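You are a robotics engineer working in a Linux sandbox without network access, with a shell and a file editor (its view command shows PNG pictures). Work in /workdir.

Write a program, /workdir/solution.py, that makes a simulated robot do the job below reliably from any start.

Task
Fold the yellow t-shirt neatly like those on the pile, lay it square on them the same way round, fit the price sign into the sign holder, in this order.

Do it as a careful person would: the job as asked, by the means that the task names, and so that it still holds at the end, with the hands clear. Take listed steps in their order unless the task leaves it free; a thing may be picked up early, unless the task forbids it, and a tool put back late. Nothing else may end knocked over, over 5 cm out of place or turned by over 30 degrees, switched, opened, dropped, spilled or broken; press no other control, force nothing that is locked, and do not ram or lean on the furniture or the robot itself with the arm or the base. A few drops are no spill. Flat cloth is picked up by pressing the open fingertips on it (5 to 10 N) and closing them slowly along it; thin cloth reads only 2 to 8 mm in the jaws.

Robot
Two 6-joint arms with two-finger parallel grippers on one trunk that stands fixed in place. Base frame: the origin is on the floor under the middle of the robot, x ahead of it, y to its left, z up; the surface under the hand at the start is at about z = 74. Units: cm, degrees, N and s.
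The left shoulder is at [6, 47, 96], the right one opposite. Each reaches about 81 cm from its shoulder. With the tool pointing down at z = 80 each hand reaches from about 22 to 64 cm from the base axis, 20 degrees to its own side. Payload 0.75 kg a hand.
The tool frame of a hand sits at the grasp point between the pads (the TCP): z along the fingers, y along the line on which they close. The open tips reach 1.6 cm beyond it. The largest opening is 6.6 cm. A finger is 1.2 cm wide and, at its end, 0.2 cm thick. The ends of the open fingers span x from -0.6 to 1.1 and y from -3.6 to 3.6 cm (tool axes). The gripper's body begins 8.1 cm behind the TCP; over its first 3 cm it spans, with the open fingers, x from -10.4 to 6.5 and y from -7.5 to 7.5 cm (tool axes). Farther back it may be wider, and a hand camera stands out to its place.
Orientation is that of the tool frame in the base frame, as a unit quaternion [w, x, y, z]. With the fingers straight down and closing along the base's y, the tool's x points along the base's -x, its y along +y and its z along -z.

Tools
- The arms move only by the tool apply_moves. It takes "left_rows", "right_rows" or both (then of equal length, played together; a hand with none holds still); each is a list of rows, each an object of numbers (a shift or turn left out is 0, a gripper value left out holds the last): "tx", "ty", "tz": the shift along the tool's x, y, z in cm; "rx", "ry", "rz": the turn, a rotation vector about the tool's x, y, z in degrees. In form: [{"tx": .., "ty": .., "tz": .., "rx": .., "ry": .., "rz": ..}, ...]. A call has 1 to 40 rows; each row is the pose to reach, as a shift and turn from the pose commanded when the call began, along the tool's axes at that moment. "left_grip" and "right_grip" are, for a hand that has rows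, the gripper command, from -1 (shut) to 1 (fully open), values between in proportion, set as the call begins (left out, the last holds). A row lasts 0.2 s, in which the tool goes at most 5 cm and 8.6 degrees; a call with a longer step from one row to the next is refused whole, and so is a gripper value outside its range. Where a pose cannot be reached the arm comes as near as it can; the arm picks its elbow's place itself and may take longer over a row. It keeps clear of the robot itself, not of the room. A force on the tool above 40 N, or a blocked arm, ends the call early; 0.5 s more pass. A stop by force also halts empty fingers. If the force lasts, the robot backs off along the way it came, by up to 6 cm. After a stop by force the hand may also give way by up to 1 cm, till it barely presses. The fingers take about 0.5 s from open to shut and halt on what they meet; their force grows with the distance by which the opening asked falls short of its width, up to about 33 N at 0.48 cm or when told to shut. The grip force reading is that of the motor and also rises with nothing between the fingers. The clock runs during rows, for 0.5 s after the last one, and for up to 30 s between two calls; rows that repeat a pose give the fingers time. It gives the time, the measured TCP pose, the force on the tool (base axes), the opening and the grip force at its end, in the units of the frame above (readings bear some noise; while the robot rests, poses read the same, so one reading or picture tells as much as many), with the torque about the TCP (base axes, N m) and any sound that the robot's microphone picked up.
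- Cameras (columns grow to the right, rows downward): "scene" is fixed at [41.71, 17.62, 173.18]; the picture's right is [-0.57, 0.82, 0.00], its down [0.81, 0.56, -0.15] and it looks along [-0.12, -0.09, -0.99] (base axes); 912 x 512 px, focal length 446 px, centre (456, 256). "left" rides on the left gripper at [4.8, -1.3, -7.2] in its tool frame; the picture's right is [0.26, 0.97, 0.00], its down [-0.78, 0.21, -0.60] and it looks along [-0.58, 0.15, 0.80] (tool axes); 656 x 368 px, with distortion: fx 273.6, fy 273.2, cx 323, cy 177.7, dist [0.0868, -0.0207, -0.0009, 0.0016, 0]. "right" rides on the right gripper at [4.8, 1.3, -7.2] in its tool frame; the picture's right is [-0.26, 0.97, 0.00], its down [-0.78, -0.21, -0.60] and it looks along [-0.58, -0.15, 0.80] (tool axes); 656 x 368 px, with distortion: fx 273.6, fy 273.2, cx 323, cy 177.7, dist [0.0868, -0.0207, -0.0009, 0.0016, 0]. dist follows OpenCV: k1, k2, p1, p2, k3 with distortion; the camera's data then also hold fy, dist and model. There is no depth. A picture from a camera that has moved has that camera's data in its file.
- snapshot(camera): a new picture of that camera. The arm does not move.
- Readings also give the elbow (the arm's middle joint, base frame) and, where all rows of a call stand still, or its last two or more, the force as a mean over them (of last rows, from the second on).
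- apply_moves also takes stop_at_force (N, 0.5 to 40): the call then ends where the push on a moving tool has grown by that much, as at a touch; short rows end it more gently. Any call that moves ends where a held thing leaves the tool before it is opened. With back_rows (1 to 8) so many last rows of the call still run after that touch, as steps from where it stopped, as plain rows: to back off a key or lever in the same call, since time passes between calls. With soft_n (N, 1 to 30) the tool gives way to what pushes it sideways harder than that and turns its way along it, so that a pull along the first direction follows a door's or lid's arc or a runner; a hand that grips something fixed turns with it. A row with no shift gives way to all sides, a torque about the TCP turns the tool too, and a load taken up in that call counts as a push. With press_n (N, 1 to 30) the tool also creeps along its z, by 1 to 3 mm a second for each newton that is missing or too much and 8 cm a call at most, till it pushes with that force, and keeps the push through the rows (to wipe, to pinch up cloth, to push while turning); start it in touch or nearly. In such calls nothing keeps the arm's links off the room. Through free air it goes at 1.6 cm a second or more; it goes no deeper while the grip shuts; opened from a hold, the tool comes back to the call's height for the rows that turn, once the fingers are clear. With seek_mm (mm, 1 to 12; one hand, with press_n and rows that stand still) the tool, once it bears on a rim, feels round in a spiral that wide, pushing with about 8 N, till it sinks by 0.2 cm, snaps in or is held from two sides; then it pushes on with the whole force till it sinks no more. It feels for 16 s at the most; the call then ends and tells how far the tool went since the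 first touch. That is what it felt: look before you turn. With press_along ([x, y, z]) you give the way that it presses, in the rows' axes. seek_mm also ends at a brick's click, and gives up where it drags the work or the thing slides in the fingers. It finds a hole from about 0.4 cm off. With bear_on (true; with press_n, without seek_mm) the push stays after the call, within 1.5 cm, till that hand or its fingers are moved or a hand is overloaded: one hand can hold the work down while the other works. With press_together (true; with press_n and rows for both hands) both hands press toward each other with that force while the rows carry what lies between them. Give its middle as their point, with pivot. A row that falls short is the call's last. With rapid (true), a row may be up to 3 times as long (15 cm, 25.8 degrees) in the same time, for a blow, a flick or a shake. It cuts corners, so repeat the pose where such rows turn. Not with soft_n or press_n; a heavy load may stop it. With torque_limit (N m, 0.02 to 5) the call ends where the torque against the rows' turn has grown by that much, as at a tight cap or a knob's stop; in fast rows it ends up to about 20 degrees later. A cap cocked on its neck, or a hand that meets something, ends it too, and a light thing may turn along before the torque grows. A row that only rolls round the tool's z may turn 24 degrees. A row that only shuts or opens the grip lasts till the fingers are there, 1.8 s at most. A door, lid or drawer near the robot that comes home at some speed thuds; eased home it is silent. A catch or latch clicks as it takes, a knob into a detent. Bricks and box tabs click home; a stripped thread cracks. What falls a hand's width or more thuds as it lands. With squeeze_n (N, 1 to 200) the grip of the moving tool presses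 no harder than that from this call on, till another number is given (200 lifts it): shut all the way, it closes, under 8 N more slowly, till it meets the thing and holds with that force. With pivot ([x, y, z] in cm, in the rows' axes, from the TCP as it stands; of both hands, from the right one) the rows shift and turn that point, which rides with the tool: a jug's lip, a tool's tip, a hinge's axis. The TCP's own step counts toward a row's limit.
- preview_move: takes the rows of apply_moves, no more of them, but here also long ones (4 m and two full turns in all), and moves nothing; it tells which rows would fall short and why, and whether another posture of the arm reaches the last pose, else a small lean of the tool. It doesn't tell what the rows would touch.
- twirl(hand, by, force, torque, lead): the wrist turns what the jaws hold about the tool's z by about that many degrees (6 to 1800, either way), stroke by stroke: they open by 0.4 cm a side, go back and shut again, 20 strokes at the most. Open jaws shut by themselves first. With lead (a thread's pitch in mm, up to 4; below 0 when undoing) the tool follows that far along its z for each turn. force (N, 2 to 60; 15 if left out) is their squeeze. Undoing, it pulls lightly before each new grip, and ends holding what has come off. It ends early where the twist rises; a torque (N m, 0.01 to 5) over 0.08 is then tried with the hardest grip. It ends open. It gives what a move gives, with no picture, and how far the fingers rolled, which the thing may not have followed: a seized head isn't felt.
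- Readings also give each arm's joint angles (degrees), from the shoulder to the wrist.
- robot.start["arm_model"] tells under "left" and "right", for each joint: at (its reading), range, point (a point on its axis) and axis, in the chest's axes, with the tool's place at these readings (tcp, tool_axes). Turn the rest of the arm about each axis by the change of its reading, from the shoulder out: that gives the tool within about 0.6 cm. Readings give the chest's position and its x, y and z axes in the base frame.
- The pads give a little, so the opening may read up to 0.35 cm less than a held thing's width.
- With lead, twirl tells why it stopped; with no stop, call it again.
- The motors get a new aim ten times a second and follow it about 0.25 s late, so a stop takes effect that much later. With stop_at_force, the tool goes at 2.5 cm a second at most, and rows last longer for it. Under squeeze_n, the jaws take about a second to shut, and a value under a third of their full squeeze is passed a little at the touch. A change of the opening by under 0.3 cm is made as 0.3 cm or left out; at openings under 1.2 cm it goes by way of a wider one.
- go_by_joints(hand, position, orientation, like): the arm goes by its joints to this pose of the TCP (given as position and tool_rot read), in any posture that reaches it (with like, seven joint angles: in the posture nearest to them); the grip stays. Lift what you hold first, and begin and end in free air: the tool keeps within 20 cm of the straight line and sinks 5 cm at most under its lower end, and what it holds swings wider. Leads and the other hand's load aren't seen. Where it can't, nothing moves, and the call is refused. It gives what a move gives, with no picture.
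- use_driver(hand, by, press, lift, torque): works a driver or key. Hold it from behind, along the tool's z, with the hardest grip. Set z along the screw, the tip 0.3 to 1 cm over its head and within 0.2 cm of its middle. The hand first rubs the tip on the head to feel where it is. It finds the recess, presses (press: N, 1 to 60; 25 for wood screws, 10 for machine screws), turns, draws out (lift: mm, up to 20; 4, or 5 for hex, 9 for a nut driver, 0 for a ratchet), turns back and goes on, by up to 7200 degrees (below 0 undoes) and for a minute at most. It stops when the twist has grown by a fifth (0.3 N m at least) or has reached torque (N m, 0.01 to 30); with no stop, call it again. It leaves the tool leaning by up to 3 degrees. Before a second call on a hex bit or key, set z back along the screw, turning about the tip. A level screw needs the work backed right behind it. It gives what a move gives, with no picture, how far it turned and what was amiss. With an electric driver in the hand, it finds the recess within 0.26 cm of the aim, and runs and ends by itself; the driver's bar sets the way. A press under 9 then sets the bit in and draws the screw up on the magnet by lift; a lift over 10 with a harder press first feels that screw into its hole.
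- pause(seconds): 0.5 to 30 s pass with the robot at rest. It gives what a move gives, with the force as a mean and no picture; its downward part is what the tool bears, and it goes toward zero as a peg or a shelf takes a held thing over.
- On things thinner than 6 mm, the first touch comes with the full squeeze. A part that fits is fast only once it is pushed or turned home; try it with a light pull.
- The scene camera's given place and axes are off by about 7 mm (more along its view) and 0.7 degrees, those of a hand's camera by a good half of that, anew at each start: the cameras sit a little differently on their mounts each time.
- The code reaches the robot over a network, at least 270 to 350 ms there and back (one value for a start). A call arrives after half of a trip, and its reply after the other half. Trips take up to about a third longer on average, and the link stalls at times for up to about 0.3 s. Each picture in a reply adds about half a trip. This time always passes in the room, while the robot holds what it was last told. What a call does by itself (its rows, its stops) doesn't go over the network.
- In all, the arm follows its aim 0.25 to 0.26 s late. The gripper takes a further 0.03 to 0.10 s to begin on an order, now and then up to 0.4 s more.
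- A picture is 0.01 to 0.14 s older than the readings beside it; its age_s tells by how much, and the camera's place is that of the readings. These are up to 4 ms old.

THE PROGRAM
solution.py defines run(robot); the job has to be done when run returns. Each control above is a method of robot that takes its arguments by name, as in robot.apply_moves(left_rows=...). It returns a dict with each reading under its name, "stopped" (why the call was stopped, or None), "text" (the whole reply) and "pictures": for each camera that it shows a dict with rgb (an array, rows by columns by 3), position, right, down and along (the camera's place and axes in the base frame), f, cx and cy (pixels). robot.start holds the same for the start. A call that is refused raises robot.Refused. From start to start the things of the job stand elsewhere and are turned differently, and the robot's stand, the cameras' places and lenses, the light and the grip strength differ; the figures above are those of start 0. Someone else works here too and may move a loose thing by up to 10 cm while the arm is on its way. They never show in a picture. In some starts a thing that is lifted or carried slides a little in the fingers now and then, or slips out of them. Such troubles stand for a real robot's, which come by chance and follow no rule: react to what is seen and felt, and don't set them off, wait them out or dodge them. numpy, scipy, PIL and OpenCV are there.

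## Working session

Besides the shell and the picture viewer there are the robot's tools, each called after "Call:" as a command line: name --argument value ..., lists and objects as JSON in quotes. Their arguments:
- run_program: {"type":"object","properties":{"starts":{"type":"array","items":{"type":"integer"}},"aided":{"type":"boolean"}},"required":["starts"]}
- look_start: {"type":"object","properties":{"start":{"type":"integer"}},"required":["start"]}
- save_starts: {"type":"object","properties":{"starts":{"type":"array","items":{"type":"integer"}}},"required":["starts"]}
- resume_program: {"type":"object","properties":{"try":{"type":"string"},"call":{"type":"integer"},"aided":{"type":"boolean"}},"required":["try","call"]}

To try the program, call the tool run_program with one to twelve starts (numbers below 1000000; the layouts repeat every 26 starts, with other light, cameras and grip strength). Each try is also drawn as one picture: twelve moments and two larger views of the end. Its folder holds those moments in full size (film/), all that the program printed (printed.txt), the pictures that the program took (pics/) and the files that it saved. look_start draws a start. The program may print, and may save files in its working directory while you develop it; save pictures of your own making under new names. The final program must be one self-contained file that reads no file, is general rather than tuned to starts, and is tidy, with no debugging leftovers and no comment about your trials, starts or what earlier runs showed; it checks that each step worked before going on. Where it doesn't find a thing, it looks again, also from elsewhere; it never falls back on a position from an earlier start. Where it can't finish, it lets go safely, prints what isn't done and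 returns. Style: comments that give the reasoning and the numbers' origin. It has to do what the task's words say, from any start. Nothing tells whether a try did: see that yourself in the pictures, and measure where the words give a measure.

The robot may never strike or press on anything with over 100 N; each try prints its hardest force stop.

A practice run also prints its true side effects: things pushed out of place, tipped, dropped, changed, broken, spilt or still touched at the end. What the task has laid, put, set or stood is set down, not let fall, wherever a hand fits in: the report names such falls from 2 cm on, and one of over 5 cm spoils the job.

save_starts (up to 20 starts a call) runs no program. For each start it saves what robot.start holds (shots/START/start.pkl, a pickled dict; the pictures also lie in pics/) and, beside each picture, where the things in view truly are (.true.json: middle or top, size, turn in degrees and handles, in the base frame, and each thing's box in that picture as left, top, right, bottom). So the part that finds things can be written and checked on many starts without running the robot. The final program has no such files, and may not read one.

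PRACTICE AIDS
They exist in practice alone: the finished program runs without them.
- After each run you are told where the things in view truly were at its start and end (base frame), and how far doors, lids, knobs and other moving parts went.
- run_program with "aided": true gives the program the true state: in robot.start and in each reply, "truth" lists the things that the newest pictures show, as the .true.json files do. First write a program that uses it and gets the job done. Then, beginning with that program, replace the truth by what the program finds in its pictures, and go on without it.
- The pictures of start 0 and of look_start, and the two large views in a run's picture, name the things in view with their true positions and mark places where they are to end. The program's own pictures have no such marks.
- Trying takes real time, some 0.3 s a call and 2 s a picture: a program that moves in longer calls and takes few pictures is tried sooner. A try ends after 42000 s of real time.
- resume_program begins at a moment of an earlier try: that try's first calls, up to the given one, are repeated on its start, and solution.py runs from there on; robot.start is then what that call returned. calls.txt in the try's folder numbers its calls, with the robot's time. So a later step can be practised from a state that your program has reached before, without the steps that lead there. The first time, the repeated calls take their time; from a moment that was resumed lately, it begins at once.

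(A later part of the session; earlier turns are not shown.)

View /workdir/view/a.jpg

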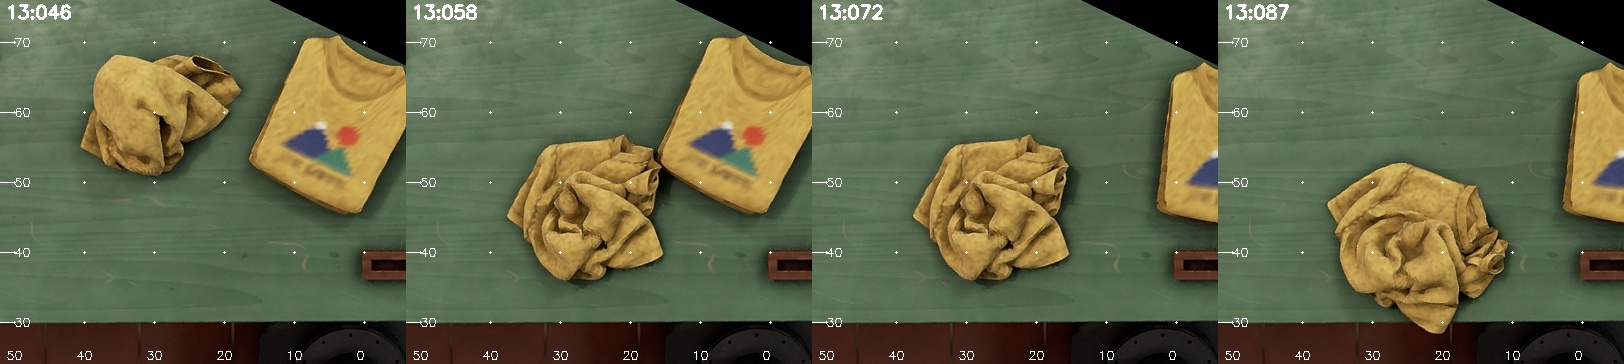

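```bash
cd /workdir && wc -l src/* && cat mk.sh && cat src/p1*.py src/p2*.py
```

```text
   59 src/dev.py
  113 src/p1.py
  278 src/p2.py
  379 src/p3.py
  216 src/p4.py
  401 src/p5.py
  124 src/p6.py
 1570 total
#!/bin/sh
cd /workdir; cat src/p1.py src/p2.py src/p3.py src/p4.py src/p5.py src/p6.py src/dev.py dev/$1.py > solution.py
"""Fold the yellow t-shirt, lay it on the pile, then fit the price sign into its holder.

Units are cm, degrees and N, in the base frame. A "heading" is an angle about the vertical,
0 being straight ahead.
"""
import copy
from typing import NamedTuple

import cv2
import numpy as np
from scipy import ndimage
from scipy.optimize import least_squares, minimize
from scipy.spatial.transform import Rotation as Rot

TABLE = 74.0
HANDS = ("left", "right")
SHOULDER = {"left": np.array([6.0, 47.0, 96.0]), "right": np.array([6.0, -47.0, 96.0])}
UP = np.array([0.0, 0.0, 1.0])
TIP = 1.6                       # the fingertips' reach beyond the TCP

# Sizes of the things, as measured on them.
PILE_LONG, PILE_WIDE, PILE_TOP = 22.9, 18.9, 78.2
STACK_TOP = 81.5                # with the folded shirt on it
SIGN_WIDE, SIGN_THICK, SIGN_HIGH = 5.0, 1.2, 5.0
HOLDER_LONG, HOLDER_WIDE, HOLDER_TOP = 8.1, 4.3, 76.0
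SLOT_LONG, SLOT_WIDE, SLOT_FLOOR = 5.3, 1.5, 74.6
MAY_STAY = (3.6, 22.0)          # a pile moved and turned by less is safely within 5 cm and 30 degrees

# The shirt is doubled across first, on the pile. Both long folds then come from one move: it hangs
# from its right crease and is laid on the pile again with a turn of direction at the left crease.
HALF = 22.3                     # from the hem to the pinches that leave the hem level with the shoulders
NECK = 22.1                     # from the cross fold to the neck then
SEAM = 13.8                     # from the middle to the pinches at the side seams
SLEEVE = 22.3                   # from the middle to the pinches at the sleeves' ends
CREASE = 9.3                    # from the middle to the long folds, half the pile's width
NEAR_PINCH, FAR_PINCH = 2.0, 19.6   # from the cross fold to the left and the right hand's pinch
TRAIL = 25.5                    # the doubled shirt is laid over this way, so that it trails flat
DOUBLED = (-10.9, CREASE - 4.5)  # its fold's middle on the pile: both pinches have the pile under them


class Trouble(Exception):
    """A step did not work; the message says what was seen or felt."""


# ---------------------------------------------------------------- geometry

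def vec(*values):
    return np.array(values, float)


def at(point, z):
    """The point moved to height z."""
    return vec(point[0], point[1], z)


def unit(v):
    return v / np.linalg.norm(v)


def way(heading):
    angle = np.radians(heading)
    return np.stack([np.cos(angle), np.sin(angle), 0 * angle], -1)


def heading_of(v):
    return np.degrees(np.arctan2(v[..., 1], v[..., 0]))


def wrap(angle):
    return (angle + 180) % 360 - 180


def nearest_turn(angle, target, period=180):
    """The angle, plus whole periods, that is nearest to the target."""
    return angle + period * round((target - angle) / period)


def ramp(x, zero, one):
    return np.clip((x - zero) / (one - zero), 0, 1)


def combinations(*ranges):
    return np.stack(np.meshgrid(*ranges, indexing="ij"), -1).reshape(-1, len(ranges)).astype(float)


class Place:
    """A point on the table with a heading: the frame in which a flat thing is described."""

    def __init__(self, origin, heading):
        self.origin, self.heading = at(origin, 0), float(heading)
        self.ahead, self.left = way(heading), way(heading + 90)

    def __call__(self, ahead, left=0.0, z=0.0):
        return self.origin + self.ahead * ahead + self.left * left + UP * z

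    def to_base(self, points):
        return self.origin + points @ np.array([self.ahead, self.left, UP])

    def to_own(self, points):
        return (points - self.origin) @ np.array([self.ahead, self.left, UP]).T

    def gap(self, other):
        """How far another place is from this one, and by how much it is turned."""
        return np.linalg.norm(other.origin - self.origin), abs(wrap(other.heading - self.heading))

    def near(self, other, cm, degrees):
        return bool(np.all(np.array(self.gap(other)) <= (cm, degrees)))

    def outside(self, points, long, wide):
        """How far points lie outside a rectangle about the origin; negative within it."""
        own = np.abs(self.to_own(points))
        return np.maximum(own[..., 0] - long / 2, own[..., 1] - wide / 2)


# ---------------------------------------------------------------- arms

UPPER_ARM, FOREARM, HAND = 30.59, 30.0, 20.0      # from the robot's arm model


def aim(heading, tilt=0.0):
    """The tool pointing down, then tipped toward the heading; its jaws close level, across it."""
    z = way(heading) * np.sin(np.radians(tilt)) - UP * np.cos(np.radians(tilt))
    y = way(heading + 90)
    return Rot.from_matrix(np.stack([np.cross(y, z), y, z], 1))


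def bearing(hand, point):
    return heading_of(point - SHOULDER[hand])


def distance(hand, points):
    return np.linalg.norm((points - SHOULDER[hand])[..., :2], axis=-1)


def reach(z, tilt=None):
    """How far from its shoulder a hand gets at height z, with that tilt or else with the best.

    The shoulder's stop leaves the elbow 30.23 out and at z = 100.65 at the lowest.
    """
    if tilt is None:
        return 30.23 + np.sqrt(np.maximum((FOREARM + HAND) ** 2 - (z - 100.65) ** 2, 0))
    t = np.radians(tilt)
    return 30.23 + HAND * np.sin(t) + np.sqrt(np.maximum(FOREARM ** 2 - (z + HAND * np.cos(t) - 100.65) ** 2, 0))


def forearm(hand, point, turn):
    """For a pose of the tool: the reach to spare (cm) and the direction of the forearm."""
    wrist = point - HAND * turn.apply(UP) - SHOULDER[hand]
    out, span = np.hypot(*wrist[:2]), np.linalg.norm(wrist)
    rise = np.arctan2(wrist[2], out)
    straight = UPPER_ARM + FOREARM
    spare = straight - span if rise > np.radians(8.75) else FOREARM - np.hypot(out - 30.23, wrist[2] - 4.65)
    span = min(span, straight - 0.01)
    rise += np.arccos((UPPER_ARM ** 2 + span ** 2 - FOREARM ** 2) / (2 * UPPER_ARM * span))
    return spare, unit(wrist - UPPER_ARM * (unit(at(wrist, 0)) * np.cos(rise) + UP * np.sin(rise)))


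def posture(hand, point, turn):
    """The reach to spare (cm) and the bend of the wrist (degrees, below 0 if bent upward)."""
    spare, direction = forearm(hand, point, turn)
    along = turn.apply(UP)
    bend = np.degrees(np.arccos(np.clip(direction @ along, -1, 1)))
    return spare, np.copysign(bend, np.cross(direction, along) @ way(bearing(hand, point) + 90))


def swung(pose, pivot, axis, angle):
    turn = Rot.from_rotvec(axis * angle, degrees=True)
    return pivot + turn.apply(pose[0] - pivot), turn * pose[1]


def rolled(hand, pose, angle):
    """The pose after a turn of the forearm about its length."""
    return swung(pose, pose[0] - HAND * pose[1].apply(UP), forearm(hand, *pose)[1], angle)


def true_pose(hand, read, errors):
    """Where a tool is that is read at a pose, given the errors (waist, forearm, x, y) of its arm."""
    point, turn = swung(rolled(hand, read, errors[1]), SHOULDER[hand], UP, errors[0])
    return point + at(errors[2:], 0), turn


def read_pose(hand, true, errors):
    return rolled(hand, swung((true[0] - at(errors[2:], 0), true[1]), SHOULDER[hand], UP, -errors[0]), -errors[1])


def leaned(hand, point, turn, spare=1.2, wish=0.0):
    """The pose, with the tool tipped away from the shoulder enough to reach the point, and on
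    to the lean wished for as long as the wrist stays bent: a straight one may roll the forearm over."""
    axis, options = way(bearing(hand, point) - 90), []
    for lean in np.arange(0, 125, 1.5):
        option = Rot.from_rotvec(axis * lean, degrees=True) * turn
        room, bend = posture(hand, point, option)
        if bend < 114:                            # the wrist's stop is at 126
            if room >= spare and (lean >= wish or bend < 16):
                return point, option
            options.append((room, lean, option))
    return point, max(options)[2]


def radial(hand, point, tilt=0.0, twist=0.0):
    """The easiest pose at a point: the tool in the arm's own plane, twisted about its length."""
    return leaned(hand, point, aim(bearing(hand, point) + twist), wish=tilt)


def carrying(hand, point, tilt=0.0, twist=0.0):
    """A pose for carrying cloth, aimed higher by the sag of the arm: 2 cm when it is stretched."""
    out = distance(hand, point)
    point = point + UP * 2 * ramp(out, 50, 78)
    point = point - way(bearing(hand, point)) * max(out - reach(point[2]) + 0.7, 0)
    return radial(hand, point, tilt, np.clip(twist, -110, 110))


def touching(point, heading, tilt):
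    """The pose in which both fingertips rest on a surface at that point."""
    turn = aim(heading, tilt)
    return point - TIP * turn.apply(UP) + UP * 0.5 * np.sin(np.radians(tilt)), turn


def level(hand, point, heading, least=0.0):
    """Heading and tilt for fingertips resting at a point, as near as can be to the heading wished
    for or its opposite. Beyond 50 degrees of tilt the hand's camera would touch the surface."""
    outward, options = bearing(hand, point), []
    for heading in np.linspace(nearest_turn(heading, outward), outward, 9):
        for tilt in np.arange(least, 48, 2.5):
            spare, bend = posture(hand, *touching(point, heading, tilt))
            if spare >= 1 and abs(bend) > 12:
                return heading, tilt
            options.append((spare, heading, tilt))
    return max(options)[1:]


def between(hand, a, b, share):
    """A pose on the way from a to b. Lean and twist are blended as seen from the arm's plane,
    for a nearly straight wrist that has to lean sideways makes the forearm roll over."""
    def parts(point, turn):
        own = Rot.from_euler("z", -bearing(hand, point), degrees=True) * turn * aim(0).inv()
        x, y, z = own.apply(UP)
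        lean = vec(-y, x, 0) * np.arccos(np.clip(z, -1, 1)) / max(np.hypot(x, y), 1e-9)
        return lean + UP * (Rot.from_rotvec(lean).inv() * own).as_rotvec()[2]

    point = a[0] + (b[0] - a[0]) * share
    mixed = parts(*a) * (1 - share) + parts(*b) * share
    return point, (Rot.from_euler("z", bearing(hand, point), degrees=True) * Rot.from_rotvec(at(mixed, 0))
                   * Rot.from_rotvec(UP * mixed[2]) * aim(0))


class Arms:
    """Moves the hands through poses (point, rotation) given in the base frame."""

    def __init__(self, robot):
        self.robot, self.reply = robot, robot.start
        self.errors = {hand: np.zeros(4) for hand in HANDS}
        self.aimed = {hand: self.pose(hand) for hand in HANDS}

    def reading(self, hand):
        w, x, y, z = self.reply[hand + "_tool_rot"]
        return np.array(self.reply[hand + "_position"], float), Rot.from_quat([x, y, z, w])

    def pose(self, hand):
        return true_pose(hand, self.reading(hand), self.errors[hand])

    def told(self, hand, pose):
        return read_pose(hand, pose, self.errors[hand])

    def set_errors(self, hand, errors):
        self.aimed[hand] = true_pose(hand, self.told(hand, self.aimed[hand]), errors)
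        self.errors[hand] = errors

    def tip(self, hand):
        point, turn = self.pose(hand)
        return point + TIP * turn.apply(UP)

    def lag(self, hand):
        """Where the hand is, less where it is told to be: the soft joints trail and sag."""
        return self.pose(hand)[0] - self.aimed[hand][0]

    def opening(self, hand):
        return self.reply[hand + "_opening"]

    def play(self, rows, jaws=None, **options):
        """One row for each pose, jaws being openings in cm. True if all rows ran to their end."""
        for first in range(0, len(next(iter(rows.values()))), 40):
            call = {hand + "_grip": float(np.clip(width / 3.3 - 1, -1, 1)) for hand, width in (jaws or {}).items()}
            for hand, poses in rows.items():
                origin, axes = self.told(hand, self.aimed[hand])
                steps = [[*axes.inv().apply(point - origin), *(axes.inv() * turn).as_rotvec(degrees=True)]
                         for point, turn in (self.told(hand, pose) for pose in poses[first:first + 40])]
                call[hand + "_rows"] = [dict(zip(("tx", "ty", "tz", "rx", "ry", "rz"), np.round(step, 3).tolist()))
                                        for step in steps]
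            self.reply = self.robot.apply_moves(**call, **options)
            cut = bool(self.reply["stopped"]) or "out of reach" in self.reply["text"]
            for hand, poses in rows.items():
                self.aimed[hand] = poses[first:first + 40][-1]
            self.note(rows)  #DEV
            for hand in rows:
                if cut or "press_n" in options:
                    self.aimed[hand] = self.pose(hand)
            if cut:
                return False
        return True

    def cut_up(self, routes, step, keep_in_reach):
        rows = {hand: [] for hand in routes}
        last = dict(self.aimed)
        for goals in zip(*routes.values()):
            goals = dict(zip(routes, goals))
            # A row may turn by 8.6 degrees at most.
            count = max(max(np.linalg.norm(point - last[hand][0]) / step,
                            np.degrees((last[hand][1].inv() * turn).magnitude()) / 7.5)
                        for hand, (point, turn) in goals.items())
            count = max(1, int(np.ceil(count - 1e-6)))
            for hand, goal in goals.items():
                for i in range(1, count):
                    pose = between(hand, last[hand], goal, i / count)
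                    short = keep_in_reach and posture(hand, *pose)[0] < 0.8
                    rows[hand].append(leaned(hand, *pose, spare=0.8) if short else pose)
                rows[hand].append(goal)
            last.update(goals)
        return rows

    def move(self, routes, jaws=None, step=4.5, hold=0, **options):
        """Take each hand along its list of poses, in rows of that step, then hold for some rows.

        A call ends at a row that falls short, so the rest is sent again; not so after a collision.
        """
        routes = self.cut_up(routes, step, True)
        for _ in range(4):
            rows = self.cut_up(routes, step, False)
            if self.play({hand: poses + poses[-1:] * hold for hand, poses in rows.items()}, jaws, **options):
                return True
            misses = sum(np.linalg.norm([point - self.pose(hand)[0] for point, _ in poses], axis=1)
                         for hand, poses in routes.items())
            rest = misses.argmin() + 2
            if self.reply["stopped"] or rest >= len(misses):
                break
            routes = {hand: poses[rest:] for hand, poses in routes.items()}
        return False

    def go(self, hand, *poses, jaws=None, **options):
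        return self.move({hand: poses}, None if jaws is None else {hand: jaws}, **options)

    def settle(self, hand, pose, tries=3, **options):
        """Go to a pose, then aim past it by as much as the hand trails."""
        self.go(hand, pose, **options)
        for _ in range(tries):
            miss = pose[0] - self.pose(hand)[0]
            if np.linalg.norm(miss) < 0.15:
                break
            self.go(hand, (self.aimed[hand][0] + 0.8 * miss, pose[1]), hold=1)

    def touch_down(self, poses, jaws):
        """Bring the open fingertips from above to where they just touch, at these poses."""
        self.move({hand: [leaned(hand, point + UP * height, turn, 0.6) for height in (7, 2.4)]
                   for hand, (point, turn) in poses.items()}, jaws)
        self.move({hand: [(point - at(self.lag(hand), -0.3), turn)] for hand, (point, turn) in poses.items()}, step=0.8)

    def lift(self, hands, height, **options):
        return self.move({hand: [leaned(hand, self.aimed[hand][0] + UP * height, self.aimed[hand][1])] for hand in hands}, **options)

    def set_jaws(self, jaws, **options):
        return self.play({hand: [self.aimed[hand]] for hand in jaws}, jaws, **options)

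    def pressing(self, hand, force):
        """The options for a call that presses straight down."""
        return {"press_n": force, "press_along": self.aimed[hand][1].inv().apply(-UP).tolist()}

    def jump(self, hand, pose):
        """Go by the joints, elbow up and forearm unrolled; this also frees a locked, straight arm."""
        point, turn = self.told(hand, pose)
        x, y, z, w = turn.as_quat().tolist()
        waist = bearing(hand, pose[0]) * (1 if hand == "right" else -1)
        try:
            self.reply = self.robot.go_by_joints(hand=hand, position=point.tolist(), orientation=[w, x, y, z],
                                                 like=[float(waist), 0, 0, 90, 0, float(posture(hand, *pose)[1]), 0])
        except self.robot.Refused:
            self.go(hand, pose)
            return
        self.aimed[hand] = self.pose(hand) if self.reply["stopped"] else pose
        self.note([hand])  #DEV

    def park(self, hands=HANDS):
        """Lift the hands and swing them out to the sides, out of the scene camera's view."""
        lifts = {hand: [leaned(hand, at(self.aimed[hand][0], max(self.aimed[hand][0][2], 96)), self.aimed[hand][1])]
                 for hand in hands if self.pose(hand)[0][2] < 95}
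        if lifts:
            self.move(lifts)
        for hand in hands:
            pose = radial(hand, SHOULDER[hand] + way(30 if hand == "left" else -30) * 30 + UP * 14)
            if np.linalg.norm(self.pose(hand)[0] - pose[0]) > 5:
                self.jump(hand, pose)
```

```bash
cd /workdir && cat src/p3.py
```

```text
# ---------------------------------------------------------------- pictures

class Camera:
    """The camera of a picture, shifted and turned from where the picture says it is."""

    def __init__(self, picture, shift=np.zeros(3), turn=Rot.identity()):
        self.position = np.array(picture["position"], float) + shift
        self.axes = turn.apply([picture["right"], picture["down"], picture["along"]])
        self.focal = vec(picture["f"], picture.get("fy", picture["f"]))
        self.centre = vec(picture["cx"], picture["cy"])
        self.dist = picture.get("dist")

    def project(self, points):
        own = (points - self.position) @ self.axes.T
        xy = own[..., :2] / np.maximum(own[..., 2:], 1e-3)
        if self.dist is not None:
            k1, k2, p1, p2, k3 = self.dist
            x, y = xy[..., 0], xy[..., 1]
            r2 = np.minimum(x * x + y * y, 3.0)       # the model folds back beyond the picture
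            radial = 1 + k1 * r2 + k2 * r2 ** 2 + k3 * r2 ** 3
            xy = np.stack([x * radial + 2 * p1 * x * y + p2 * (r2 + 2 * x * x),
                           y * radial + p1 * (r2 + 2 * y * y) + 2 * p2 * x * y], -1)
        return xy * self.focal + self.centre


class View(Camera):
    """A picture, sorted into the colours of the job."""

    def __init__(self, picture, shift=np.zeros(3), turn=Rot.identity()):
        super().__init__(picture, shift, turn)
        # Colour ratios are taken relative to the green table's, which cancels the camera's
        # colour cast and most of the shadows.
        rgb = cv2.GaussianBlur(picture["rgb"].astype(np.float32), (0, 0), 0.7)
        r, g, b = np.moveaxis(np.log(rgb + 4), -1, 0)
        ratios = np.stack([r - g, b - g, g], -1)
        greenish = (r - g < -0.1) & (b - g < -0.05) & (rgb[..., 1] > 50)
        table_colour = np.median(ratios[greenish], axis=0) if greenish.mean() > 0.02 else vec(-0.19, -0.25, 4.8)
        red, blue, light = np.moveaxis(ratios - table_colour, -1, 0).astype(np.float32)
        # Clusters as (red, blue): table (0, 0), cloth (0.4, -0.4), holder (0.7, -0.05), sign and
        # robot (0.3, 0.2), the print's mountain (0.1, 0.6) and sun (1.05, -0.15).
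        neutral = ramp(blue + 0.5 * red, 0.08, 0.26) * ramp(red, 0.60, 0.45) * ramp(blue - red, 0.45, 0.30)
        self.maps = {
            "table": ramp(red, 0.26, 0.10) * ramp(red, -0.26, -0.16) * ramp(blue, 0.20, 0.10),
            "cloth": ramp(red, 0.12, 0.30) * ramp(blue + 1.3 * np.maximum(red - 0.42, 0), -0.05, -0.25),
            "holder": ramp(red, 0.25, 0.55) * ramp(blue, -0.32, -0.20) * ramp(light, -0.05, -0.25),
            "grey": neutral * ramp(light, 0.25, 0.05),
            "sign": ramp(red, 0.06, 0.24) * ramp(red, 0.60, 0.45) * ramp(blue, -0.15, -0.02) * ramp(light, -0.1, -0.4),
            "mountain": ramp(blue, 0.35, 0.50) * ramp(light, -1.0, -0.8),
            "sun": ramp(red, 0.75, 0.90) * ramp(light, -0.65, -0.50),
            "light": light,
        }

    def sample(self, colour, points):
        """How much the picture shows of a colour at these points; NaN where they are out of view."""
        uv = self.project(points)
        return ndimage.map_coordinates(self.maps[colour], [uv[..., 1], uv[..., 0]], order=1, cval=np.nan)

    def sees(self, points):
        return ~np.isnan(self.sample("table", points))


class Chart:
    """A grid over the ground that the arms can reach, to see pictures as from straight above."""
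    STEP = 0.25
    POINTS = np.stack(np.meshgrid(np.arange(15, 95, STEP), np.arange(-50, 75, STEP), 0.0, indexing="ij"), -1)[:, :, 0]

    @classmethod
    def of(cls, view, colour, z):
        return view.sample(colour, cls.POINTS + UP * z)

    @classmethod
    def cells(cls, points):
        cells = np.round((points - cls.POINTS[0, 0])[..., :2] / cls.STEP).astype(np.int32)
        return np.clip(cells, 0, np.array(cls.POINTS.shape[:2], np.int32) - 1)

    @classmethod
    def read(cls, chart, points):
        return chart[tuple(np.moveaxis(cls.cells(points), -1, 0))]

    @classmethod
    def blobs(cls, mask, least):
        """The connected parts of at least that area (cm2), each as its points, largest first."""
        labels, count = ndimage.label(mask)
        sizes = np.bincount(labels.ravel(), minlength=count + 1) * cls.STEP ** 2
        return [cls.POINTS[labels == k] for k in np.argsort(-sizes) if k and sizes[k] >= least]


class Outline:
    """The edge of an upright prism, to be matched against the edge of a colour in a picture.

    corners run counter-clockwise in the thing's own frame. A side that faces the camera ends in
    the picture at the thing's foot, any other at its top.
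    """

    def __init__(self, colour, corners, foot, top, closed=True, spacing=0.5):
        corners = np.array(corners, float)
        points, normals = [], []
        for a, b in list(zip(corners, np.roll(corners, -1, 0)))[:None if closed else -1]:
            count = max(1, round(np.linalg.norm(b - a) / spacing))
            points += [[*(a + (b - a) * (i + 0.5) / count), 0] for i in range(count)]
            normals += [unit(vec(b[1] - a[1], a[0] - b[0], 0))] * count
        self.colour, self.foot, self.top = colour, foot, top
        self.corners, self.points, self.normals = np.pad(corners, ((0, 0), (0, 1))), np.array(points), np.array(normals)

    def edge(self, view, place):
        """Points along the edge as the camera sees it, and the outward directions there."""
        points = place.to_base(self.points)
        normals = place.to_base(self.normals) - place.origin
        points[:, 2] = np.where(np.sum((view.position - points) * normals, -1) > 0, self.foot, self.top)
        return points, normals

    def contrast(self, view, place, band):
        """Per edge point, the colour's share just inside minus just outside; NaN if unseen."""
        points, normals = self.edge(view, place)
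        steps = np.array([-1, -0.6, -0.2, 0.2, 0.6, 1])[:, None, None] * band
        shares = view.sample(self.colour, points + normals * steps)
        return shares[:3].mean(0) - shares[3:].mean(0)

    def match(self, view, place, band):
        """The share of the edge that is in view, and its mean contrast there."""
        contrast = self.contrast(view, place, band)
        seen = ~np.isnan(contrast)
        return seen.mean(), contrast[seen].mean() if seen.any() else 0.0


class Block(Outline):
    """The outline of a small box, whose upright edges are a large part of what is seen."""

    def edge(self, view, place):
        rays = np.vstack([place.to_base(self.corners + UP * z) for z in (self.foot, self.top)]) - view.position
        level = view.position + rays * (self.top - view.position[2]) / rays[:, 2:]
        hull = level[cv2.convexHull(level[:, :2].astype(np.float32), returnPoints=False).ravel()]
        sides = np.roll(hull, -1, 0) - hull
        lengths = np.linalg.norm(sides, axis=1)
        along = (np.arange(len(self.points)) + 0.5) / len(self.points) * lengths.sum()
        side = np.searchsorted(np.cumsum(lengths), along)
        ahead = sides[side] / lengths[side, None]
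        return hull[side] + ahead * (along - (np.cumsum(lengths) - lengths)[side])[:, None], np.cross(ahead, UP)


def descend(cost, start, steps):
    start = np.array(start, float)
    simplex = np.vstack([start, start + np.diag(steps)])
    return minimize(cost, start, method="Nelder-Mead",
                    options={"initial_simplex": simplex, "xatol": 0.01, "fatol": 0.01})


def fit(view, outlines, guesses, bands):
    """The place, near one of the guesses, where the outlines match best; bands narrow in turn."""
    def cost(x, band):
        return -sum(np.nansum(outline.contrast(view, Place(x, x[2]), band)) for outline in outlines)

    size = np.linalg.norm(outlines[0].points, axis=1).mean()
    found = sorted(([*guess.origin[:2], guess.heading] for guess in guesses), key=lambda x: cost(x, bands[0]))[:4]
    for band in bands:
        fits = [descend(lambda x: cost(x, band), x, [band, band, np.degrees(band / size)]) for x in found]
        found = [min(fits, key=lambda result: result.fun).x]
    return Place(found[0], found[0][2])


def box(long, wide):
    return [(-long / 2, -wide / 2), (long / 2, -wide / 2), (long / 2, wide / 2), (-long / 2, wide / 2)]


def mirrored(right_half):
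    return right_half + [(ahead, -left) for ahead, left in right_half[::-1]]


def print_outlines(neck, z):
    """The sun and the blue mountain on the chest, for a shirt with its neck points that far ahead."""
    sun = [(neck - 12 + 1.5 * np.cos(a), -2.35 + 1.5 * np.sin(a)) for a in np.arange(12) * np.pi / 6]
    mountain = [(neck - 17.2, 0.3), (neck - 15.3, -0.6), (neck - 13, 1.0), (neck - 13, 2.4), (neck - 17.2, 5.2)]
    return [Outline("sun", sun, z, z), Outline("mountain", mountain, z, z)]


# A folded shirt from above, about the middle of its box, collar ahead.
FOLDED = mirrored([(-11, -4), (-10.3, -8.4), (0, -8.9), (8.8, -9), (9.6, -6.9), (11, -5.1), (9.9, -2)])
PILE_LOOK = [Outline("cloth", FOLDED, TABLE + 1, PILE_TOP - 0.3), *print_outlines(11, PILE_TOP)]
STACK_LOOK = [Outline("cloth", FOLDED, TABLE + 1, STACK_TOP - 1.5), *print_outlines(11, STACK_TOP)]
# The spread shirt's lower half, about the middle of its hem.
FLAT_LOOK = [Outline("cloth", [(20, 15.5), (0, 15.5), (0, -15.5), (20, -15.5)], TABLE, TABLE + 0.4, closed=False)]
# The print of the doubled shirt on the pile, about the middle of its fold.
DOUBLED_LOOK = print_outlines(NECK, PILE_TOP + 1)
HOLDER_LOOK = [Block("holder", box(HOLDER_LONG, HOLDER_WIDE), TABLE + 0.5, HOLDER_TOP, spacing=0.25)]
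# The lower half of the standing sign mirrors the table's green.
SIGN_LOOK = [Block("sign", box(SIGN_WIDE, SIGN_THICK), TABLE + SIGN_HIGH / 2, TABLE + SIGN_HIGH, spacing=0.2)]
FALLEN_SIGN_LOOK = [Block("sign", box(SIGN_WIDE, SIGN_HIGH), TABLE + SIGN_THICK / 2, TABLE + SIGN_THICK, spacing=0.3)]


def fingertip_offset(view, empty, tip, along):
    """Where a picture shows the shut fingers' tip, less where it is read; None if it is hidden.

    The fingers are the grey wedge that the picture without hands doesn't show.
    """
    ray = tip - view.position
    place = Place(tip, heading_of(along - ray * along[2] / ray[2]))
    steps = np.arange(-6, 6, 0.1)
    own = np.stack(np.meshgrid(steps, steps, tip[2], indexing="ij"), -1)[:, :, 0]
    points = place.to_base(own)
    labels, count = ndimage.label(ndimage.binary_opening(view.sample("grey", points) - empty.sample("grey", points) > 0.4))
    if not count:
        return None
    wedge = own[labels == np.bincount(labels.ravel())[1:].argmax() + 1]
    back = wedge[:, 0].max() - wedge[:, 0]
    end = wedge[back < 0.25].mean(0)
    # The wedge widens by 0.9 cm for each cm; the gripper's body, if it hides the tip, is blunt.
    widths = [np.ptp(wedge[back < depth, 1]) for depth in (0.55, 1.55)]
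    if widths[0] > 1.3 or not 0.8 < widths[1] < 3 or not view.sees(place(end[0] + 1, end[1], tip[2])[None])[0]:
        return None
    return place(end[0] + 0.3, end[1]) - place.origin


def fit_errors(picture, sightings):
    """The errors of the scene camera (shift, turn) and of both arms, from sightings of fingertips.

    A sighting is (hand, pose as read, the tip's pixel). An arm's waist and forearm are read
    wrongly by angles that cancel at the tip when the tool points down, 64 cm from the waist's
    axis and 20 cm from the forearm's; with a straight wrist the tip is up to 3 cm off.
    """
    def misfit(x):
        camera = Camera(picture, x[:3], Rot.from_rotvec(x[3:6], degrees=True))
        errors = dict(zip(HANDS, x[6:].reshape(2, 4)))
        terms = [x[:6] / vec(0.6, 0.6, 1.0, 0.6, 0.6, 0.6)]
        for waist, roll, dx, dy in errors.values():
            terms.append([waist / 1.3, (roll + 3.2 * waist) / 0.6, dx / 0.3, dy / 0.3])
        for hand, read, pixel in sightings:
            point, turn = true_pose(hand, read, errors[hand])
            tip = point + TIP * turn.apply(UP)
            off = (camera.project(tip) - pixel) / camera.focal * (camera.position - tip)[2] / 0.15
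            terms.append(off / (1 + off @ off / 9) ** 0.25)       # a stray sighting counts less
        return np.concatenate(terms)

    x = least_squares(misfit, np.zeros(14)).x
    return (x[:3], Rot.from_rotvec(x[3:6], degrees=True)), dict(zip(HANDS, x[6:].reshape(2, 4)))


# ---------------------------------------------------------------- finding things

def table_top(view, z=TABLE):
    """The part of the chart at height z that has the table behind it."""
    green = Chart.blobs(Chart.of(view, "table", z) > 0.5, 30)
    mask = np.zeros(Chart.POINTS.shape[:2], np.uint8)
    if green:
        cells = Chart.cells(np.vstack([part for part in green if len(part) > len(green[0]) / 8]))
        cv2.fillConvexPoly(mask, cv2.convexHull(cells[:, ::-1].copy()), 1)
    return mask > 0


def best_small_thing(view, looks, blobs, band):
    """Fit each look to each blob. Gives the place and look that stand out best, or None."""
    found = []
    for blob in blobs:
        for look in looks:
            place = fit(view, look, [Place(blob.mean(0), heading) for heading in range(0, 180, 15)], (2 * band, band))
            seen, contrast = look[0].match(view, place, 2 * band)
            points, normals = look[0].edge(view, place)
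            on_table = np.nanmean(view.sample("table", points + normals)) if seen else 0
            if seen > 0.7 and contrast > 0.48 and on_table > 0.4:
                found.append((contrast + 0.3 * on_table, place, look))
    return max(found, key=lambda option: option[0])[1:] if found else None


def find_holder(view):
    brown = ndimage.binary_opening(Chart.of(view, "holder", HOLDER_TOP) > 0.5) & table_top(view, HOLDER_TOP)
    brown &= distance("right", Chart.POINTS) < 85
    blobs = [blob for blob in Chart.blobs(brown, 8) if len(blob) * Chart.STEP ** 2 < 70]
    found = best_small_thing(view, [HOLDER_LOOK], blobs, 0.4)
    return found and Place(found[0].origin, nearest_turn(found[0].heading, 90))


def fit_closely(view, look, place, backs):
    """A small thing near that place in a hand camera's picture. Its size there tells how far behind
    its given place the camera is, out of the distances in backs. Gives place and distance, or None."""
    guesses = [Place(place(ahead, left), place.heading) for ahead in np.arange(-2, 2.1) for left in np.arange(-2, 2.1, 0.5)]
    found = []
    for back in backs:
        moved = copy.copy(view)
        moved.position = view.position - back * view.axes[2]
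        place = fit(moved, look, guesses, (0.6, 0.3, 0.15))
        seen, contrast = look[0].match(moved, place, 0.3)
        if seen > 0.5 and contrast > 0.35:
            found.append((contrast, back, place))
    log('CLOSE', sorted(found)[-1:])  #DEV
    return max(found)[:0:-1] if found else None


def find_sign(view, holder):
    """The sign's place and whether it stands; None if it isn't seen."""
    dark = (Chart.of(view, "sign", TABLE + 4) > 0.5) & ndimage.binary_erosion(table_top(view, TABLE + 4), iterations=2)
    dark &= (holder.outside(Chart.POINTS, HOLDER_LONG, HOLDER_WIDE) > 0) & (distance("right", Chart.POINTS) < 85)
    blobs = [blob for blob in Chart.blobs(ndimage.binary_opening(dark), 2.5) if len(blob) * Chart.STEP ** 2 < 45]
    found = best_small_thing(view, [SIGN_LOOK, FALLEN_SIGN_LOOK], blobs, 0.35)
    return found and (found[0], found[1] is SIGN_LOOK)


def find_pile(view, near=None, look=PILE_LOOK):
    """The pile's place, collar ahead: anywhere, or within 12 cm of where it was."""
    cloth = ndimage.binary_fill_holes(Chart.of(view, "cloth", PILE_TOP) > 0.5)
    spots = Chart.POINTS[::8, ::8][ndimage.binary_dilation(cloth, iterations=16)[::8, ::8]]
    headings = range(-180, 180, 12) if near is None else near.heading + np.arange(-36, 37, 12)
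    suns = [blob.mean(0) for blob in Chart.blobs(Chart.of(view, "sun", PILE_TOP) > 0.5, 2) if len(blob) < 300]
    guesses = [Place(sun + way(heading) + 2.35 * way(heading + 90), heading) for sun in suns for heading in headings]
    guesses += [Place(spot, heading) for spot in spots for heading in headings if abs(wrap(heading)) < 50]
    guesses = [guess for guess in guesses if near is None or np.linalg.norm(guess.origin - near.origin) < 12]
    if not guesses:
        return None
    place = fit(view, look, guesses, (2, 1, 0.5))
    seen, contrast = look[0].match(view, place, 1)
    log('   FIND PILE', place, seen, contrast)  #DEV
    return place if seen > 0.3 and contrast > (0.4 if look is PILE_LOOK else 0.2) else None


def around(place, spread, turn):
    """Places within that many cm and degrees of a place."""
    steps = np.arange(-spread, spread + 0.1, 2)
    return [Place(place(ahead, left), place.heading + angle)
            for ahead in steps for left in steps for angle in np.arange(-turn, turn + 0.1, 6)]


def loose_cloth(view, pile):
    """The points of the table that the loose shirt covers in the picture, or None."""
    cloth = ndimage.binary_opening(ndimage.binary_fill_holes(Chart.of(view, "cloth", TABLE) > 0.5), iterations=2)
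    hidden = np.zeros(cloth.shape, np.uint8)
    corners = np.pad(box(PILE_LONG + 2, PILE_WIDE + 2), ((0, 0), (0, 1)))
    rays = np.vstack([pile.to_base(corners + UP * z) for z in (TABLE, PILE_TOP)]) - view.position
    shadow = view.position + rays * (TABLE - view.position[2]) / rays[:, 2:]
    cv2.fillConvexPoly(hidden, cv2.convexHull(Chart.cells(shadow)[:, ::-1].copy()), 1)
    blobs = Chart.blobs(cloth & (hidden == 0) & table_top(view), 25)
    return blobs[0] if blobs else None


def sleeve_ends(cloth, skew=0.0):
    """The right and the left sleeve's end: the two points of the cloth that lie farthest apart.

    With a skew, the right one is the outermost in a direction turned by that angle.
    """
    hull = cloth[cv2.convexHull(cloth[:, :2].astype(np.float32), returnPoints=False).ravel()]
    gaps = np.linalg.norm(hull[:, None] - hull, axis=-1)
    right, left = sorted(hull[list(np.unravel_index(gaps.argmax(), gaps.shape))], key=lambda end: end[1])
    return hull[(hull @ way(heading_of(right - left) + skew)).argmax()], left


def whole_in_view(view, cloth):
    return all(view.sees(cloth + way(heading) * 1.5 + UP * TABLE).all() for heading in (0, 90, 180, 270))


def blob_near(view, colour, z, point, radius):
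    """The largest patch of a colour whose middle is near a point, or None."""
    blobs = Chart.blobs(Chart.of(view, colour, z) > 0.5, 2)
    return next((blob for blob in blobs if np.linalg.norm(blob.mean(0) - at(point, 0)) < radius), None)


def find_flat(view, guess):
    """The middle of the line for the cross fold, if the shirt lies spread out about there."""
    hem = fit(view, FLAT_LOOK, around(Place(guess(-HALF), guess.heading), 8, 18), (2, 1, 0.5))
    seen, contrast = FLAT_LOOK[0].match(view, hem, 1)
    mountain = blob_near(view, "mountain", TABLE + 1, hem(27, 2.5), 7)
    covered = np.nanmean(view.sample("table", hem.to_base(combinations((8, 16, 24, 27), range(-10, 11, 5), [TABLE]))) < 0.5)
    log('FLAT', guess, hem, seen, contrast, covered, None if mountain is None else np.percentile(hem.to_own(mountain)[:, :2], [5, 50], axis=0).ravel())  #DEV
    if seen < 0.5 or contrast < 0.4 or covered < 0.9:
        return None
    if mountain is None:
        # The shoulders, which were not held up, may lie flopped over the print. A shirt that is
        # rolled up hides it too, but is short and lies askew.
        line = Place(hem(HALF), hem.heading)
        return line if guess.to_own(line.origin)[0] < 5.5 and guess.gap(line)[1] < 14 else None
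    # The mountain's foot is 25.5 cm from the hem, unless the hem is tucked under.
    tucked = 25.5 - np.percentile(hem.to_own(mountain)[:, 0], 5)
    return Place(hem(HALF - tucked * (tucked > 1.5)), hem.heading)


def find_doubled(view, guess):
    """The middle of the fold, if the shirt lies doubled about there."""
    chest = fit(view, DOUBLED_LOOK, around(guess, 4, 12), (2, 1, 0.5))
    fold = Place(chest(NECK - 14) - guess.ahead * (NECK - 14), guess.heading)
    seen, contrast = DOUBLED_LOOK[1].match(view, chest, 1)
    log('DOUBLED', guess, fold, guess.to_own(fold.origin)[:2], chest.heading - fold.heading, seen, contrast)  #DEV
    return fold if seen > 0.5 and contrast > 0.3 and guess.gap(fold)[0] < 4 else None
```

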